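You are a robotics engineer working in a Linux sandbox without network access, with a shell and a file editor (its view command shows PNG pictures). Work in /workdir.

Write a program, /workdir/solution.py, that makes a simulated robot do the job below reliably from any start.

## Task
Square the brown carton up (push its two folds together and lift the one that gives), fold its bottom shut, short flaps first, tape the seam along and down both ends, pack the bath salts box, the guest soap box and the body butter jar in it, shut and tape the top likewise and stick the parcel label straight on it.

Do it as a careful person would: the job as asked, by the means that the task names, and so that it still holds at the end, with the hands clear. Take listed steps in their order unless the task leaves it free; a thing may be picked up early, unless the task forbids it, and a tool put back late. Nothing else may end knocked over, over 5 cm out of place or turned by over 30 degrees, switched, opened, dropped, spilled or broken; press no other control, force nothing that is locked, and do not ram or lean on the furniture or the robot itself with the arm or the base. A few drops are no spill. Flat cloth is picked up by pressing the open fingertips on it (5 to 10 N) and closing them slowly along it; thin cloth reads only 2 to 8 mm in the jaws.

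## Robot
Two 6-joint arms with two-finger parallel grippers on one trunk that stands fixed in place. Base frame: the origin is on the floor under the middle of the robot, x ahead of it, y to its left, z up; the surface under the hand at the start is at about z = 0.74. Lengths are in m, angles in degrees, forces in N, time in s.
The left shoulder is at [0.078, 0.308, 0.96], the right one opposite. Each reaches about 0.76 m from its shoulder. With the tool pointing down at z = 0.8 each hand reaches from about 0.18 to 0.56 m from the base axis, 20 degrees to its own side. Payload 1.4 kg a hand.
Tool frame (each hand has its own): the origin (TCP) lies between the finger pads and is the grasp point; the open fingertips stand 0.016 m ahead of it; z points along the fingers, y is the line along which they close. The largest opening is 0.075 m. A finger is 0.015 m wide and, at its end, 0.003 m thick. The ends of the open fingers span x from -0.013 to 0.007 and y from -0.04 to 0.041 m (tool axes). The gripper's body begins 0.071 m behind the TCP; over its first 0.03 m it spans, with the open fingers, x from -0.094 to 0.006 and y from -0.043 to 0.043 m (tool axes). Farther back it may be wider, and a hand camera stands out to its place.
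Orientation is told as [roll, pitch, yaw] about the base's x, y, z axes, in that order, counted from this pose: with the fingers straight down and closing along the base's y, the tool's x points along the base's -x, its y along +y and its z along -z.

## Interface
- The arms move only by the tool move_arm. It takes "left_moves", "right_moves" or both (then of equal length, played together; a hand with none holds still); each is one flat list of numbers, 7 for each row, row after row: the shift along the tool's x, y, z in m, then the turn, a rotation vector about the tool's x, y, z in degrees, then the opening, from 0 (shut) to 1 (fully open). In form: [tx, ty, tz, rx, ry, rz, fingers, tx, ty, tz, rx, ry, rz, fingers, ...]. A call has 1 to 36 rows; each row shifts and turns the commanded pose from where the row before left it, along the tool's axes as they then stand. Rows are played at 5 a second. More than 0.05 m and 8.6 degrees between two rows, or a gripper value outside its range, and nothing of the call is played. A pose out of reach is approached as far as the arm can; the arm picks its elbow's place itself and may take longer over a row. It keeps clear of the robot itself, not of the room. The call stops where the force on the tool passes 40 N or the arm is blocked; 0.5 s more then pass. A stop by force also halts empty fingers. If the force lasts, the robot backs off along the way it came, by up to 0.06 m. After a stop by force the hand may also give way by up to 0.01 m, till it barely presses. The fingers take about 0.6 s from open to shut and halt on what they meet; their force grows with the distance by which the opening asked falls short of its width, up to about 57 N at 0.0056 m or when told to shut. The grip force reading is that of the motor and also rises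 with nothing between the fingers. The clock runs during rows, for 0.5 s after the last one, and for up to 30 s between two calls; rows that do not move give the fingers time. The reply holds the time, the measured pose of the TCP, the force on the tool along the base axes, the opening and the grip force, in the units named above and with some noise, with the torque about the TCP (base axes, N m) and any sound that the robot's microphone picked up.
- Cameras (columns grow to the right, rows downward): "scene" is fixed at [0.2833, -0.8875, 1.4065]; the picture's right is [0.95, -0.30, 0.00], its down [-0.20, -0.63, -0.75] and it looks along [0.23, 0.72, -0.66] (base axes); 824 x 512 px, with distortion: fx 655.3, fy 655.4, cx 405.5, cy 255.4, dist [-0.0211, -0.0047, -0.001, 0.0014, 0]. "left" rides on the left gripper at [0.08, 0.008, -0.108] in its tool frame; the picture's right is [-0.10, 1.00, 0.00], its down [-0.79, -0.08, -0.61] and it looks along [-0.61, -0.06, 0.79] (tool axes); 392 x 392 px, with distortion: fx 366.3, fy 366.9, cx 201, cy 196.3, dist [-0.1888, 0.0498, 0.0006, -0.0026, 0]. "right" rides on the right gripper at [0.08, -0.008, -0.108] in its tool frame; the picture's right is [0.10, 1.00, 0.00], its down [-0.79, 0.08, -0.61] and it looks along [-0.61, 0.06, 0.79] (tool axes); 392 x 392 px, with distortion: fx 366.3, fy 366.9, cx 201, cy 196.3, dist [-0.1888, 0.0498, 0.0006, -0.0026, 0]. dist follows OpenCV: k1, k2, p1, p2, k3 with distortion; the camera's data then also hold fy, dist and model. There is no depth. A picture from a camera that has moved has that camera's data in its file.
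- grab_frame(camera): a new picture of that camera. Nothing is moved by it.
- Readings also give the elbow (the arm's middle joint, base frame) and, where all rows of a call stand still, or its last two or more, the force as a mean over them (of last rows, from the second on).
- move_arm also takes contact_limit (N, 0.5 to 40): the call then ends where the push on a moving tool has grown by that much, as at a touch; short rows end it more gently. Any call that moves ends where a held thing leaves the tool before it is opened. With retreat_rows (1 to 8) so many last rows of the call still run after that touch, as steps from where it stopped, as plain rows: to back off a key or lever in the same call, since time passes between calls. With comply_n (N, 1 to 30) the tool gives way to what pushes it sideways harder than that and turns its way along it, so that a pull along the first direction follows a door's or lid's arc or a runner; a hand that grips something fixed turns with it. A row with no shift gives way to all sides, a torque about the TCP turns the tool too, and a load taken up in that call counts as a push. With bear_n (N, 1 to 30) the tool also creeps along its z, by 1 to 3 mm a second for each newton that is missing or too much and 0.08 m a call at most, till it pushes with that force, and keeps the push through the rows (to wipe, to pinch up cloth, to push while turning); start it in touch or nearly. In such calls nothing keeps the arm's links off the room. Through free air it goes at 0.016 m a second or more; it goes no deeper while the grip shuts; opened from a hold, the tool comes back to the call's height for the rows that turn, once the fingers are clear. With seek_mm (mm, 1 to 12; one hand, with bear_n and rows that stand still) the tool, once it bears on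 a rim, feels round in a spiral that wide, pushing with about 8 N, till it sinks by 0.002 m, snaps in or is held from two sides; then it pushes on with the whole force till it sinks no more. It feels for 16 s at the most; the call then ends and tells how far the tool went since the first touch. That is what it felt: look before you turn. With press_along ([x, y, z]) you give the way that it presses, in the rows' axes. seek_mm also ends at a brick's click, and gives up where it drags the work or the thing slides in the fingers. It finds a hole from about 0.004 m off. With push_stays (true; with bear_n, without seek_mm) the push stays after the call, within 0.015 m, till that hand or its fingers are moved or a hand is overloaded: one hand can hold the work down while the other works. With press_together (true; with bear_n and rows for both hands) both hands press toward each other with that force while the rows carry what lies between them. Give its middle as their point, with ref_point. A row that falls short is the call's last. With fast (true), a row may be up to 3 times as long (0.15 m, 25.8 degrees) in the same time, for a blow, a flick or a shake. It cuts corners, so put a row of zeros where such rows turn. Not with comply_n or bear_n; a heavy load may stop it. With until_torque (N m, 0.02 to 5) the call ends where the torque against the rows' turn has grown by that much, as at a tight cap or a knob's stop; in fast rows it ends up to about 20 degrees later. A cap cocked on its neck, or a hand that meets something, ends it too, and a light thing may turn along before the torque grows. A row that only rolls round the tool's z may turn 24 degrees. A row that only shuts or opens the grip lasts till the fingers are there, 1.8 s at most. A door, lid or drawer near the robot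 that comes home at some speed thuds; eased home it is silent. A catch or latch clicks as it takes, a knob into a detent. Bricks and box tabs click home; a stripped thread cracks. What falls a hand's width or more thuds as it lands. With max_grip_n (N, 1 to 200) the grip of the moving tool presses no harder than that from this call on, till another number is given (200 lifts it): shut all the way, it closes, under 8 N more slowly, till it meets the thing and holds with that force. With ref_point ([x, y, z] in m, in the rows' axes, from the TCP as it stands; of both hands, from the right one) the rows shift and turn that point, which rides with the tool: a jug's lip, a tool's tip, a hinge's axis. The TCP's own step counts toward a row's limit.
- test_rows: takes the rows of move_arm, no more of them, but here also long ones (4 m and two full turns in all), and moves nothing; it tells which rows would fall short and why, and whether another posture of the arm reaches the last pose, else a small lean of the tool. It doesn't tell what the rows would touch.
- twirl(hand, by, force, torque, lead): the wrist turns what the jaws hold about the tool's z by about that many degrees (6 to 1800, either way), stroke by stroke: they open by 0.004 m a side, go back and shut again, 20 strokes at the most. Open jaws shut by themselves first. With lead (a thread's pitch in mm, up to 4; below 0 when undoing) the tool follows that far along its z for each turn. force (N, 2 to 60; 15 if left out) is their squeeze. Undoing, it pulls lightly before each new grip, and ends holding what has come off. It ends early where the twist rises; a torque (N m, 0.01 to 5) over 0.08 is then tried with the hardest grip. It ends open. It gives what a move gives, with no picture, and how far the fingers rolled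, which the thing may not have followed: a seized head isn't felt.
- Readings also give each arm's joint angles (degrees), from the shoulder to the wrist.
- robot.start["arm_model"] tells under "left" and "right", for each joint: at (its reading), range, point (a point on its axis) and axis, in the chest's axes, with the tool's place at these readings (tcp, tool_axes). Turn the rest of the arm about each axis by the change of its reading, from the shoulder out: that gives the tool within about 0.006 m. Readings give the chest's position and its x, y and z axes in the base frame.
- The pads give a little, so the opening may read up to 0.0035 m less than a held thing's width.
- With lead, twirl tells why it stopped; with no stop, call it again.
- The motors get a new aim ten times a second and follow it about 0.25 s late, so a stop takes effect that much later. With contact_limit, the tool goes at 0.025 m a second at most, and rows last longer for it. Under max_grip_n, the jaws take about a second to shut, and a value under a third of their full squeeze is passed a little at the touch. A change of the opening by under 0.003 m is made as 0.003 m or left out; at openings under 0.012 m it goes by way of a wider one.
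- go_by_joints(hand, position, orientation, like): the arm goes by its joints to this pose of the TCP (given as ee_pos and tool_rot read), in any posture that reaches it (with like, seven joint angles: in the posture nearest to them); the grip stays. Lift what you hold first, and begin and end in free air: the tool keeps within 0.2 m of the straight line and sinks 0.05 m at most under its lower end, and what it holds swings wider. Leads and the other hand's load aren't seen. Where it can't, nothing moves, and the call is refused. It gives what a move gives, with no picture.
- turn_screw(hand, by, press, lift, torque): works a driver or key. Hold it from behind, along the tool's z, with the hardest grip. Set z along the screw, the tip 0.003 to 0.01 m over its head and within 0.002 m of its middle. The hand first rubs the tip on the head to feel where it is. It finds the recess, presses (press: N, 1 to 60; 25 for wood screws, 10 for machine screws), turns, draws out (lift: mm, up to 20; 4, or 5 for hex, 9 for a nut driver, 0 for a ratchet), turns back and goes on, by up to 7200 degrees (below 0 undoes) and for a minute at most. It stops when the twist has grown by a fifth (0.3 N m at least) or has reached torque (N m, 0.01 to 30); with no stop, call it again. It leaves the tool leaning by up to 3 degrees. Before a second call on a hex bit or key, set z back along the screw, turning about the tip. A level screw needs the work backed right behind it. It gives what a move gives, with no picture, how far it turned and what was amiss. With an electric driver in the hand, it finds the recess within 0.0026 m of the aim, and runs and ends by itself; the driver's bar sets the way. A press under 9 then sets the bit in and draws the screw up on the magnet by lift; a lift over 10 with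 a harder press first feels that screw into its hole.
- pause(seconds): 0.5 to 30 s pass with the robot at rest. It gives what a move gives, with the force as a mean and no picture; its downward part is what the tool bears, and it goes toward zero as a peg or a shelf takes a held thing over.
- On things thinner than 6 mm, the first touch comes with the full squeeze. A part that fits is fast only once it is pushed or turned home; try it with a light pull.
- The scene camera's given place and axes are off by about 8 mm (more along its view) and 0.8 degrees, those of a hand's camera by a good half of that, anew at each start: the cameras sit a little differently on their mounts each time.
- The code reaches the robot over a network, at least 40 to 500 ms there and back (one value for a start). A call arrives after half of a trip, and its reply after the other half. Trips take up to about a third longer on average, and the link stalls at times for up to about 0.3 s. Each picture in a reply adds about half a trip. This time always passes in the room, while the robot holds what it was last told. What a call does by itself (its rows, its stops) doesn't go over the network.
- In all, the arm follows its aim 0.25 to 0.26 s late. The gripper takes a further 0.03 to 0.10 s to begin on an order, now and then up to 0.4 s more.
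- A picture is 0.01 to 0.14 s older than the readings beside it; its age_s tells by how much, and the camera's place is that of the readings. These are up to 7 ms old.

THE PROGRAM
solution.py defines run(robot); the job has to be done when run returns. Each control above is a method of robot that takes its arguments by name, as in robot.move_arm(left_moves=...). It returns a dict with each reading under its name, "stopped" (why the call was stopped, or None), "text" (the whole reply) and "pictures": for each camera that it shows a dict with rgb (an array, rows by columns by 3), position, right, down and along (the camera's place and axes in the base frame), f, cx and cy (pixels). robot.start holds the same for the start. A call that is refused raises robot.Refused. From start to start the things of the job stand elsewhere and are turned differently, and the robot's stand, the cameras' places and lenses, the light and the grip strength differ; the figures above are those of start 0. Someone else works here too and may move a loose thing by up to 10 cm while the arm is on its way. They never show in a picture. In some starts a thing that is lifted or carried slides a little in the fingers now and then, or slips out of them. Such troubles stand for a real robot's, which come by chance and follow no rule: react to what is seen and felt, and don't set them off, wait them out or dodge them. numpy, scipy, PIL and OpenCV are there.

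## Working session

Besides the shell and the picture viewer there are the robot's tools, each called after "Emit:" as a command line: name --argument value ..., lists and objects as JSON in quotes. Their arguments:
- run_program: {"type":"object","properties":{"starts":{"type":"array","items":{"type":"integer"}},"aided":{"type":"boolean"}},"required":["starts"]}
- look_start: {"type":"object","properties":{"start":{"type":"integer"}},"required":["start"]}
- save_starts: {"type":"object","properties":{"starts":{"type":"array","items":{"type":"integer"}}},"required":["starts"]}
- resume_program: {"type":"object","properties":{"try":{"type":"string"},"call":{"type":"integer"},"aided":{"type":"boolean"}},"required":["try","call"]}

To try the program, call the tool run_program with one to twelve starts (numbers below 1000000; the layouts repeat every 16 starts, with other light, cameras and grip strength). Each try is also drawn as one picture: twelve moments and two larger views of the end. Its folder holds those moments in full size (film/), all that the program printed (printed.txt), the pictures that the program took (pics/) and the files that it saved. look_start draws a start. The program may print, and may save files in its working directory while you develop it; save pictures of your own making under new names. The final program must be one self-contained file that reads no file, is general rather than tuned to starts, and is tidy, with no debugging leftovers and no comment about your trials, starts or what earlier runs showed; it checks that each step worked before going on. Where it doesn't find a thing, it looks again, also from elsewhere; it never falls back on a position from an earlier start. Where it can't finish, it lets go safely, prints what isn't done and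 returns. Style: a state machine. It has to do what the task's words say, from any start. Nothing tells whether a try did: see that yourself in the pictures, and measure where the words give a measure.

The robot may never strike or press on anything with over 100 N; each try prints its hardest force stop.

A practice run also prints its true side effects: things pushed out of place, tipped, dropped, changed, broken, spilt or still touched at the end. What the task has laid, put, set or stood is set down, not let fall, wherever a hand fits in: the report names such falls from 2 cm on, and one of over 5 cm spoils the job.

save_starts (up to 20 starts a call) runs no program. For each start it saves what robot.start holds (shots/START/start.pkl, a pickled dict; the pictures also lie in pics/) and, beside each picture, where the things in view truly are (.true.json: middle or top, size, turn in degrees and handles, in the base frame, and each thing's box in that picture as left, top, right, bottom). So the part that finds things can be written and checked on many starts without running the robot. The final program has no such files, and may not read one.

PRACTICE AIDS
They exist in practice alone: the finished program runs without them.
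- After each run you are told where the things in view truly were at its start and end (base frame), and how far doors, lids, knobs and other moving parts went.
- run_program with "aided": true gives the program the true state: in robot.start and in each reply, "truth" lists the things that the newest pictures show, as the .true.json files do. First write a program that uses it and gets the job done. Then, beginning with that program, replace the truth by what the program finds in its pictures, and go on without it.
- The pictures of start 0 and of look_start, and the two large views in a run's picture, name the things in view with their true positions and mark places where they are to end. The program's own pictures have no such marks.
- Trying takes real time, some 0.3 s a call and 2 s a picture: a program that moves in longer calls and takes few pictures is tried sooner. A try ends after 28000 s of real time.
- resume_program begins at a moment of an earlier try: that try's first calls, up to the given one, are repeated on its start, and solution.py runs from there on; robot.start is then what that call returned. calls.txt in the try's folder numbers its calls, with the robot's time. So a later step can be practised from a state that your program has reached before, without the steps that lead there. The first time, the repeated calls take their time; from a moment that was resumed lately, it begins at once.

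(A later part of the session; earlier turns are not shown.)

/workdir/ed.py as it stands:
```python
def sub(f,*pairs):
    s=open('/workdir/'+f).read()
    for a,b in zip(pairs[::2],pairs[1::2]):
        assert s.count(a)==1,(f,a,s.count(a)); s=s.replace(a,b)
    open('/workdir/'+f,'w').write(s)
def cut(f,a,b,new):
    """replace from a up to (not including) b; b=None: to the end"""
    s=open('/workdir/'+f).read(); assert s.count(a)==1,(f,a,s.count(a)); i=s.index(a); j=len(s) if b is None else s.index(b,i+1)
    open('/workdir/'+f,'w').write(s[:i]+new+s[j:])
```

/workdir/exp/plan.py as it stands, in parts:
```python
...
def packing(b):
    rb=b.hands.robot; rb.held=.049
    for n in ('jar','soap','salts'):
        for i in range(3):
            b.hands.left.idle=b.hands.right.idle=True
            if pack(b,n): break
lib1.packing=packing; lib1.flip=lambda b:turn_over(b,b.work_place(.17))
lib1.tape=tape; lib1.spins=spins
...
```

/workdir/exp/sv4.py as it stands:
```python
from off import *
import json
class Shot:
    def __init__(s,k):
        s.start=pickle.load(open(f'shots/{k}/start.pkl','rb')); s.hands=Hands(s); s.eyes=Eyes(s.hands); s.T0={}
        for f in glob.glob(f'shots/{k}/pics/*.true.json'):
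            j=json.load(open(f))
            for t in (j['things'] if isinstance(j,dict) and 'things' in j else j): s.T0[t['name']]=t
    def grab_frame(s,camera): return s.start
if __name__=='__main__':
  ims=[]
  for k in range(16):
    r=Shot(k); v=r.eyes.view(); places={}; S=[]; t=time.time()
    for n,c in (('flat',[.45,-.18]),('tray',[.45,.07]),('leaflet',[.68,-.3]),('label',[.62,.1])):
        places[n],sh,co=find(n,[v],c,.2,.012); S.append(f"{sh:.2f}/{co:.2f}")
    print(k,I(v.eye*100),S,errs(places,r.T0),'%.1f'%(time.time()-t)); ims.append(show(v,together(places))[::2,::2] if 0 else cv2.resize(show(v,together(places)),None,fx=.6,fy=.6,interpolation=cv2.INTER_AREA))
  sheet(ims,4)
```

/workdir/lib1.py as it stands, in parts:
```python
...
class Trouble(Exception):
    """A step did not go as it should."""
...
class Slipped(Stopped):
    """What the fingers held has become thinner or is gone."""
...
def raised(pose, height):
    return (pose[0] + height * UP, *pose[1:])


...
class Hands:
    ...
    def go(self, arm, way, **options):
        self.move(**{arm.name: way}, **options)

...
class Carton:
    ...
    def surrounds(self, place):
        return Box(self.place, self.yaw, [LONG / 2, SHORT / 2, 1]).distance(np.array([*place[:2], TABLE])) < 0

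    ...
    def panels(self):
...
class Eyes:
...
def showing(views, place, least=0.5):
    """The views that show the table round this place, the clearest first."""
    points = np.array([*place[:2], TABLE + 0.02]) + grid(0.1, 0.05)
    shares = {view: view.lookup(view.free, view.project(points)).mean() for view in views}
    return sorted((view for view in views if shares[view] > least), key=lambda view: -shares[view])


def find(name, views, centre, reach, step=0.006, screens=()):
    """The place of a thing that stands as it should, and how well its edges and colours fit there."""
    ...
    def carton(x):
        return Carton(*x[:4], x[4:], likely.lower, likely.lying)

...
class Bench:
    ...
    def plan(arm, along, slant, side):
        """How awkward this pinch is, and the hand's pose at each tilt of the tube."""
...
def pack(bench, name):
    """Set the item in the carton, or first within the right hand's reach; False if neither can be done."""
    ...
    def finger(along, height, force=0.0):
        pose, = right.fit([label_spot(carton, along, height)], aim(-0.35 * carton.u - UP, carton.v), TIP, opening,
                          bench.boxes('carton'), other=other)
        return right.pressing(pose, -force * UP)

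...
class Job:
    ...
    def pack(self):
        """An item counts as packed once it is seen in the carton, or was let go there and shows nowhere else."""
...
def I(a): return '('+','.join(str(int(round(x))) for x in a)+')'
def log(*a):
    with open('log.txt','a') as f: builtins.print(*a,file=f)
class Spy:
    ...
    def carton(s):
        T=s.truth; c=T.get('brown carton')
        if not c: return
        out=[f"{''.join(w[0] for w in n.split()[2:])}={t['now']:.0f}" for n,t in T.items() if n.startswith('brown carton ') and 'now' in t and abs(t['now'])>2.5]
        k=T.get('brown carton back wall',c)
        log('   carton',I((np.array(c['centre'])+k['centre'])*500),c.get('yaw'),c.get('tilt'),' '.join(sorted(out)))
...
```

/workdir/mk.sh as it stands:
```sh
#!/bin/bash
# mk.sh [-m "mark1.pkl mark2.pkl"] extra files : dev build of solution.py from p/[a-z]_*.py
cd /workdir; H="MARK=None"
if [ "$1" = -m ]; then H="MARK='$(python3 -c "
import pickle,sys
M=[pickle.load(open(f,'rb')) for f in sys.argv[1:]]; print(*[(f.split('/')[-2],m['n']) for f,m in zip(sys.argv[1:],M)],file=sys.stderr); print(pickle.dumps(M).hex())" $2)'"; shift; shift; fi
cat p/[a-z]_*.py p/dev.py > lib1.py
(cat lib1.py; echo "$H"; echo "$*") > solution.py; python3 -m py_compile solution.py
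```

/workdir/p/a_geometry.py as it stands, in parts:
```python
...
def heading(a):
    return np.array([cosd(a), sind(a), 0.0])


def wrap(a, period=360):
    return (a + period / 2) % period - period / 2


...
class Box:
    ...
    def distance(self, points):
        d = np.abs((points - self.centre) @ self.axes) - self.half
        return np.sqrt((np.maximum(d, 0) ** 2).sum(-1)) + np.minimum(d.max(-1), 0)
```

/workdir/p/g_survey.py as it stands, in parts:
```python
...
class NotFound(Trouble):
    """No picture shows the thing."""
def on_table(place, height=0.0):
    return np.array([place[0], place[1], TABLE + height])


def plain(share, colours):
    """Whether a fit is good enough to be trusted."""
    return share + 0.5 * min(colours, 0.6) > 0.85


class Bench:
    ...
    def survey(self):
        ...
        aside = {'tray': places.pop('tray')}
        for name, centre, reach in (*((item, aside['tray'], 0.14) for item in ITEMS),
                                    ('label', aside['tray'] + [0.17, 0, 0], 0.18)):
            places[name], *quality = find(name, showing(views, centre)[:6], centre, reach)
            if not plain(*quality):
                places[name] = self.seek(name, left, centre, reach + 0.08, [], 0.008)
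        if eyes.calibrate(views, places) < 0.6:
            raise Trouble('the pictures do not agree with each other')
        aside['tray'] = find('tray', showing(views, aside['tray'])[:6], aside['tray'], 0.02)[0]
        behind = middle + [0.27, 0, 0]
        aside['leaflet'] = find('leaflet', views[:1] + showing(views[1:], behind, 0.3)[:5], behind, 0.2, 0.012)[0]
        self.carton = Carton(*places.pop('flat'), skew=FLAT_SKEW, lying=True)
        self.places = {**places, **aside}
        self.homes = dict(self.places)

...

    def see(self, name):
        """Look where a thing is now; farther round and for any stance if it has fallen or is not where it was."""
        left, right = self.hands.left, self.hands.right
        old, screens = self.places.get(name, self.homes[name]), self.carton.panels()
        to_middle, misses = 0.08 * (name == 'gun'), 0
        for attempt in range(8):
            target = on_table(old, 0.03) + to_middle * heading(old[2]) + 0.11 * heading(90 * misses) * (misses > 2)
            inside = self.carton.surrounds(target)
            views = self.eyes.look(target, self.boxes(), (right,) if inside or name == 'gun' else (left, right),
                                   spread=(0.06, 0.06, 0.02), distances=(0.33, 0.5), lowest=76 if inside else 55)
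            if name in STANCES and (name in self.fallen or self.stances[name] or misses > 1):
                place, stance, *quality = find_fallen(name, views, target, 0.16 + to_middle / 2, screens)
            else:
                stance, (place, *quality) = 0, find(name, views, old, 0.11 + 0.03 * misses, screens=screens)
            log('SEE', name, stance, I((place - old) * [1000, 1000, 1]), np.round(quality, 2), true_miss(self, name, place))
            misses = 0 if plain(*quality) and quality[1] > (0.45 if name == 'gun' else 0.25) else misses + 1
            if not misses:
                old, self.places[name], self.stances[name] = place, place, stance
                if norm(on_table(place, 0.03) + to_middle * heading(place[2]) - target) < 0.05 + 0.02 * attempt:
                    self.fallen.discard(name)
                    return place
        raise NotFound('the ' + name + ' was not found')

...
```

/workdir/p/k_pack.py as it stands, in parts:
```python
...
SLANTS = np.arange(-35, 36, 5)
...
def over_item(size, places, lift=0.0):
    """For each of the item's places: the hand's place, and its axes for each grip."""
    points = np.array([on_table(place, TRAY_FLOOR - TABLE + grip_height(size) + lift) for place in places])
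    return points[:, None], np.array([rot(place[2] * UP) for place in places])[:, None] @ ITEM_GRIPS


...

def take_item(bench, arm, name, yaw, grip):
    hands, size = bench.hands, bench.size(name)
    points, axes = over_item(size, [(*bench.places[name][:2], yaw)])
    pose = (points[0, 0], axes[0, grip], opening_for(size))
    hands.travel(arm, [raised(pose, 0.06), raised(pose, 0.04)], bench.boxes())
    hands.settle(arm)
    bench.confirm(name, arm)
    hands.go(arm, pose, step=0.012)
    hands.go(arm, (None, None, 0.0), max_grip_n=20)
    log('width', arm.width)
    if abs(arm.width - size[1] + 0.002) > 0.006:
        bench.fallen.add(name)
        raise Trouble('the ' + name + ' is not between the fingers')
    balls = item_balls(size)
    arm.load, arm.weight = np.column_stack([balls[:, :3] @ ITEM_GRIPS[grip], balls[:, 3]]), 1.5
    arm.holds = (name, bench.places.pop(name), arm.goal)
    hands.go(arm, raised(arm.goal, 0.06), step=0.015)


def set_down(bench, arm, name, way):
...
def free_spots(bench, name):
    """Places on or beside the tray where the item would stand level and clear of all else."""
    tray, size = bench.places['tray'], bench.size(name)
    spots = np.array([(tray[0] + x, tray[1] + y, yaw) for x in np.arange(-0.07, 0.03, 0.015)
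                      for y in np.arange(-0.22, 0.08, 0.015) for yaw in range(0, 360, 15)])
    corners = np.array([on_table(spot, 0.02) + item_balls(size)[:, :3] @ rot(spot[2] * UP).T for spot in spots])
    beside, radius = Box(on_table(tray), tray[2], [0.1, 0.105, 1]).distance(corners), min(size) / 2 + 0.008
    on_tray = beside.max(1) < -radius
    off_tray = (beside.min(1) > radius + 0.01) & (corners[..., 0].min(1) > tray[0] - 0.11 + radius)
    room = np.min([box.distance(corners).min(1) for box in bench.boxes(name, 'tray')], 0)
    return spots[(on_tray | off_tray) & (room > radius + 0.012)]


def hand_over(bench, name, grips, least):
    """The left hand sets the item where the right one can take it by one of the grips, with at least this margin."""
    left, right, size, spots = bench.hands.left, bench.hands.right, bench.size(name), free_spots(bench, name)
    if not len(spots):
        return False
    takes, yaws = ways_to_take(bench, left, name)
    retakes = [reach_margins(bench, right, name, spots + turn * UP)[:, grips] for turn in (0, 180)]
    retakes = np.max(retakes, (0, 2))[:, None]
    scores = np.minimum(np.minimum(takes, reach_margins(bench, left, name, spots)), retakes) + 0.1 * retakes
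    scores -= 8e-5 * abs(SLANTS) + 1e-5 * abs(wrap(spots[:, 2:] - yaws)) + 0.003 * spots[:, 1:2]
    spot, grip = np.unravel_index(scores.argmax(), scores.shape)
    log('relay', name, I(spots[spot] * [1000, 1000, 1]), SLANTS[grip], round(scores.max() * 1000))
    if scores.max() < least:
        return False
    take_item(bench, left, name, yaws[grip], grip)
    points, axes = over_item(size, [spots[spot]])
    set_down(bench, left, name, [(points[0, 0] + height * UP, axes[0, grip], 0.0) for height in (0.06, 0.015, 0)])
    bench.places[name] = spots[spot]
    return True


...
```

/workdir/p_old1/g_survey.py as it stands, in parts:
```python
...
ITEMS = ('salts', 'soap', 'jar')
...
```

```bash
cd /workdir && cat > /tmp/e.py <<'E'
from ed import *
sub('p/g_survey.py',
"""    return share + 0.5 * min(colours, 0.6) > 0.85
""","""    return colours > 0.25 and share + 0.5 * min(colours, 0.6) > 0.85
""",
"""        aside['tray'] = find('tray', showing(views, aside['tray'])[:6], aside['tray'], 0.02)[0]
""","""        centre = np.mean([places[name] for name in ITEMS], 0)
        aside['tray'], *quality = find('tray', showing(views, centre)[:6], centre, 0.07)
        log('TRAY', np.round(quality, 2))
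        if not plain(*quality):
            raise NotFound('the tray was not found')
""",
'''    def see(self, name):
        """Look where a thing is now; farther round and for any stance if it has fallen or is not where it was."""
        left, right = self.hands.left, self.hands.right
        old, screens = self.places.get(name, self.homes[name]), self.carton.panels()
        to_middle, misses = 0.08 * (name == 'gun'), 0
        for attempt in range(8):
''','''    def see(self, name):
        """Look where a thing is now; if it is not there, for any stance, farther round and where it stood at first."""
        left, right = self.hands.left, self.hands.right
        old, screens = self.places.get(name, self.homes[name]), self.carton.panels()
        to_middle, misses = 0.08 * (name == 'gun'), 0
        for attempt in range(12):
            if misses == 7:
                old, misses = self.homes[name], 2
''',
"""            misses = 0 if plain(*quality) and quality[1] > (0.45 if name == 'gun' else 0.25) else misses + 1
""","""            misses = 0 if plain(*quality) and (name != 'gun' or quality[1] > 0.45) else misses + 1
""",
"0.05 + 0.02 * attempt:","0.05 + 0.02 * attempt:")
sub('p/k_pack.py',
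'''def take_item(bench, arm, name, yaw, grip):
    hands, size = bench.hands, bench.size(name)
    points, axes = over_item(size, [(*bench.places[name][:2], yaw)])
''','''def tray_outline(bench):
    tray = bench.places['tray']
    return Box(on_table(tray), tray[2], [0.1025, 0.1025, 1])


def at_rim(bench, name, places):
    """For each of the item's places: whether the tray's rim may come between it and a finger."""
    aside = np.array([[-1], [1]]) * (bench.size(name)[1] / 2 + 0.008)
    gaps = np.array([on_table(place) + aside * heading(place[2] + 90) for place in places])
    return np.abs(tray_outline(bench).distance(gaps)).min(1) < 0.015


def check_grip(bench, arm, name):
    if abs(arm.width - bench.size(name)[1] + 0.002) > 0.006:
        bench.fallen.add(name)
        raise Slipped('the ' + name + ' is not between the fingers')


def take_item(bench, arm, name, yaw, grip):
    hands, size, places = bench.hands, bench.size(name), [(*bench.places[name][:2], yaw)]
    points, axes = over_item(size, places, 0.005 * at_rim(bench, name, places)[0])
    log('at_rim', name, at_rim(bench, name, places)[0])
''',
'''    if abs(arm.width - size[1] + 0.002) > 0.006:
        bench.fallen.add(name)
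        raise Trouble('the ' + name + ' is not between the fingers')
''','''    check_grip(bench, arm, name)
''',
'''    hands.go(arm, raised(arm.goal, 0.06), step=0.015)
''','''    hands.go(arm, raised(arm.goal, 0.06), step=0.015)
    check_grip(bench, arm, name)
''',
'''    beside, radius = Box(on_table(tray), tray[2], [0.1, 0.105, 1]).distance(corners), min(size) / 2 + 0.008
''','''    beside, radius = tray_outline(bench).distance(corners), min(size) / 2 + 0.008
''',
'''    scores -= 8e-5 * abs(SLANTS) + 1e-5 * abs(wrap(spots[:, 2:] - yaws)) + 0.003 * spots[:, 1:2]
''','''    scores -= 8e-5 * abs(SLANTS) + 1e-5 * abs(wrap(spots[:, 2:] - yaws))
    scores -= 0.003 * (spots[:, 1] + at_rim(bench, name, spots) * (scores.max() > least + 0.003))[:, None]
''')
E
PYTHONPATH=. python3 /tmp/e.py; grep -n "class Box" -A22 p/a_geometry.py; grep -h "^width" runs/1[12]*/log.txt | awk '{printf "%d\n",$2*1000}' | sort -n | uniq -c | tr '\n' ' '; grep -h "^#" runs/12[0-5]*/log.txt | grep -c . 
```

```text
65:class Box:
66-    def __init__(self, centre, axes, half):
67-        self.centre, self.half = np.asarray(centre, float), np.asarray(half, float)
68-        self.axes = rot(axes * UP) if np.isscalar(axes) else axes
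69-
70-    def distance(self, points):
71-        d = np.abs((points - self.centre) @ self.axes) - self.half
72-        return np.sqrt((np.maximum(d, 0) ** 2).sum(-1)) + np.minimum(d.max(-1), 0)
73-
74-
      2 0      37 48      31 49      17 50      28 51      33 52       2 53       3 54       3 55 13293
```

```bash
cd /workdir && cat > /tmp/e.py <<'E'
from ed import *
cut('p/k_pack.py',"    scores -= 8e-5 * abs(SLANTS)","    take_item(bench, left",'''    scores -= 8e-5 * abs(SLANTS) + 1e-5 * abs(wrap(spots[:, 2:] - yaws)) + 0.003 * spots[:, 1:2]
    if scores.max() < least:
        return False
    liked = np.where(scores < least, -1, scores - 0.003 * at_rim(bench, name, spots)[:, None])
    spot, grip = np.unravel_index(liked.argmax(), scores.shape)
    log('relay', name, I(spots[spot] * [1000, 1000, 1]), SLANTS[grip], round(scores.max() * 1000), round(scores[spot, grip] * 1000), at_rim(bench, name, spots[[spot]]))
''')
E
PYTHONPATH=. python3 /tmp/e.py; ./mk.sh "TROUBLES=6"; time python3 -W ignore exp/plan.py packing:90 2>&1 | sed 's/rooms [a-z]* ([-0-9,]*) ([-0-9,]*)//g' | cut -c1-330; grep -h -A1 "^width" runs/12[0-5]*/log.txt | grep -o "w[0-9]* " | sort | uniq -c | tr '\n' ' '
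```

```text
packing:90
  0  direct 14 at_rim jar True  direct 9 at_rim soap False  direct -286 relay salts (450,35,105) -30 13 13 [False] at_rim salts True 4s
  1  direct 14 at_rim jar False  direct 9 at_rim soap False  direct -245 relay salts (450,55,105) 5 14 14 [False] at_rim salts False 4s
  2  direct 14 at_rim jar False  direct -67 relay soap (450,60,90) 0 11 11 [False] at_rim soap False  direct -426  direct -426  direct -426 3s
  3  direct 14 at_rim jar False  direct -143 relay soap (413,139,210) 0 10 10 [False] at_rim soap False  direct -174  direct -174  direct -174 3s
  4  direct 14 at_rim jar False  direct -99 relay soap (385,-10,165) 0 12 12 [False] at_rim soap False  direct -380 relay salts (415,95,165) 0 15 15 [ True] at_rim salts False 5s
  5  direct 14 at_rim jar False  direct -67 relay soap (450,60,90) 0 11 11 [False] at_rim soap False  direct -426  direct -426  direct -426 3s
  6  direct 14 at_rim jar False  direct 9 at_rim soap False  direct -54 relay salts (350,69,105) 0 16 15 [False] at_rim salts False 6s
  7  direct 14 at_rim jar False  direct 9 at_rim soap False  direct -114 relay salts (387,51,165) 0 16 16 [False] at_rim salts False 5s
  8  direct 14 at_rim jar False  direct -70 relay soap (460,60,90) 0 11 11 [False] at_rim soap False  direct -537  direct -537  direct -537 3s
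  9  direct 14 at_rim jar False  direct 9 at_rim soap False  direct 12 at_rim salts False 5s
  10  direct 14 at_rim jar False  direct -99 relay soap (385,-10,165) 0 12 12 [False] at_rim soap False  direct -380 relay salts (415,95,165) 0 15 15 [ True] at_rim salts False 5s
  11  direct 4 relay jar (421,139,210) 0 16 16 [False] at_rim jar False  direct -169 relay soap (481,-41,180) -20 2 2 [False] at_rim soap False  direct -145  direct -145  direct -145 3s
  12  direct 14 at_rim jar False  direct 9 at_rim soap False  direct 11 at_rim salts False 4s
  13  direct 14 at_rim jar False  direct 9 at_rim soap False  direct -197 relay salts (469,-34,105) -35 10 10 [False] at_rim salts False 4s
  14  direct 14 at_rim jar False  direct 9 at_rim soap False  direct -245 relay salts (450,55,105) 5 14 14 [False] at_rim salts False 4s
  15  direct 14 at_rim jar False  direct 9 at_rim soap False  direct -245 relay salts (450,55,105) 5 14 14 [False] at_rim salts False 4s
      2 w        1 w34       11 w48        9 w49       26 w50        2 w51       33 w52        2 w53        2 w54        1 w7  
real	1m5.322s
user	1m2.165s
sys	0m3.276s
```

```bash
cd /workdir && cat > /tmp/e.py <<'E'
from ed import *
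sub('exp/plan.py',"            if pack(b,n): break\n","            rb.held=b.size(n)[1]\n            if not pack(b,n): lib1.log('CANNOT'); break\n            if b.carton.surrounds(b.places[n]): del b.places[n]; break\n")
E
PYTHONPATH=. python3 /tmp/e.py; time python3 -W ignore exp/plan.py packing:90 2>&1 | sed 's/rooms [a-z]* ([-0-9,]*) ([-0-9,]*)//g; s/at_rim [a-z]* False//g' | cut -c1-330; grep -B1 -A2 "w34 " runs/12[0-5]*/log.txt | grep -A3 width | cut -c1-220
```

```text
packing:90
  0  direct 14 at_rim jar True  direct 9   direct -286 relay salts (450,35,105) -30 13 13 [False] at_rim salts True  direct 14  5s
  1  direct 14   direct 9   direct -245 relay salts (450,55,105) 5 14 14 [False]   direct 14  6s
  2  direct 14   direct -67 relay soap (450,60,90) 0 11 11 [False]   direct 9   direct -426 relay salts (450,75,105) -15 13 13 [False]   direct 13  6s
  3  direct 14   direct -143 relay soap (413,139,210) 0 10 10 [False]   direct 9   direct -174 relay salts (428,94,165) 0 15 15 [False]   direct 14  6s
  4  direct 14   direct -99 relay soap (385,-10,165) 0 12 12 [False]   direct 13   direct -380 relay salts (400,-10,180) 0 16 16 [False]   direct 16  7s
  5  direct 14   direct -67 relay soap (450,60,90) 0 11 11 [False]   direct 9   direct -426 relay salts (450,75,105) -15 13 13 [False]   direct 13  6s
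  6  direct 14   direct 9   direct -54 relay salts (350,69,105) 0 16 15 [False]   direct 14  7s
  7  direct 14   direct 9   direct -114 relay salts (387,51,165) 0 16 16 [False]   direct 14  6s
  8  direct 14   direct -70 relay soap (460,60,90) 0 11 11 [False]   direct 9   direct -537 relay salts (445,75,105) 0 11 11 [ True] at_rim salts True  direct 13  6s
  9  direct 14   direct 9   direct 12  5s
  10  direct 14   direct -99 relay soap (385,-10,165) 0 12 12 [False]   direct 13   direct -380 relay salts (400,-10,180) 0 16 16 [False]   direct 16  7s
  11  direct 4 relay jar (421,139,210) 0 16 16 [False]   direct 14   direct -169 relay soap (436,139,225) 0 10 10 [False]   direct 9   direct -145 relay salts (451,79,105) -10 11 11 [False]   direct 12  7s
  12  direct 14   direct 9   direct 11  4s
  13  direct 14   direct 9   direct -197 relay salts (469,-34,105) -35 10 10 [False]   direct 14  5s
  14  direct 14   direct 9   direct -245 relay salts (450,55,105) 5 14 14 [False]   direct 14  5s
  15  direct 14   direct 9   direct -245 relay salts (450,55,105) 5 14 14 [False]   direct 14  5s
runs/122_start22/log.txt-width 0.052
runs/122_start22/log.txt:#549 L(446,98,810)e(3,-1,-5)f(2,0,0)w34 up(451,-229,-91,90)(1,0,4,0) t90 z792 stopped in row 4 (left hand): the held thing left the tool; the commanded pose is now the measured one
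runs/122_start22/log.txt-PRINT pack: stopped in row 4 (left hand): the held thing left the tool; the commanded pose is now the measured one
runs/122_start22/log.txt-== recover 550 t=1099
real	1m33.942s
user	1m29.922s
sys	0m4.154s
```

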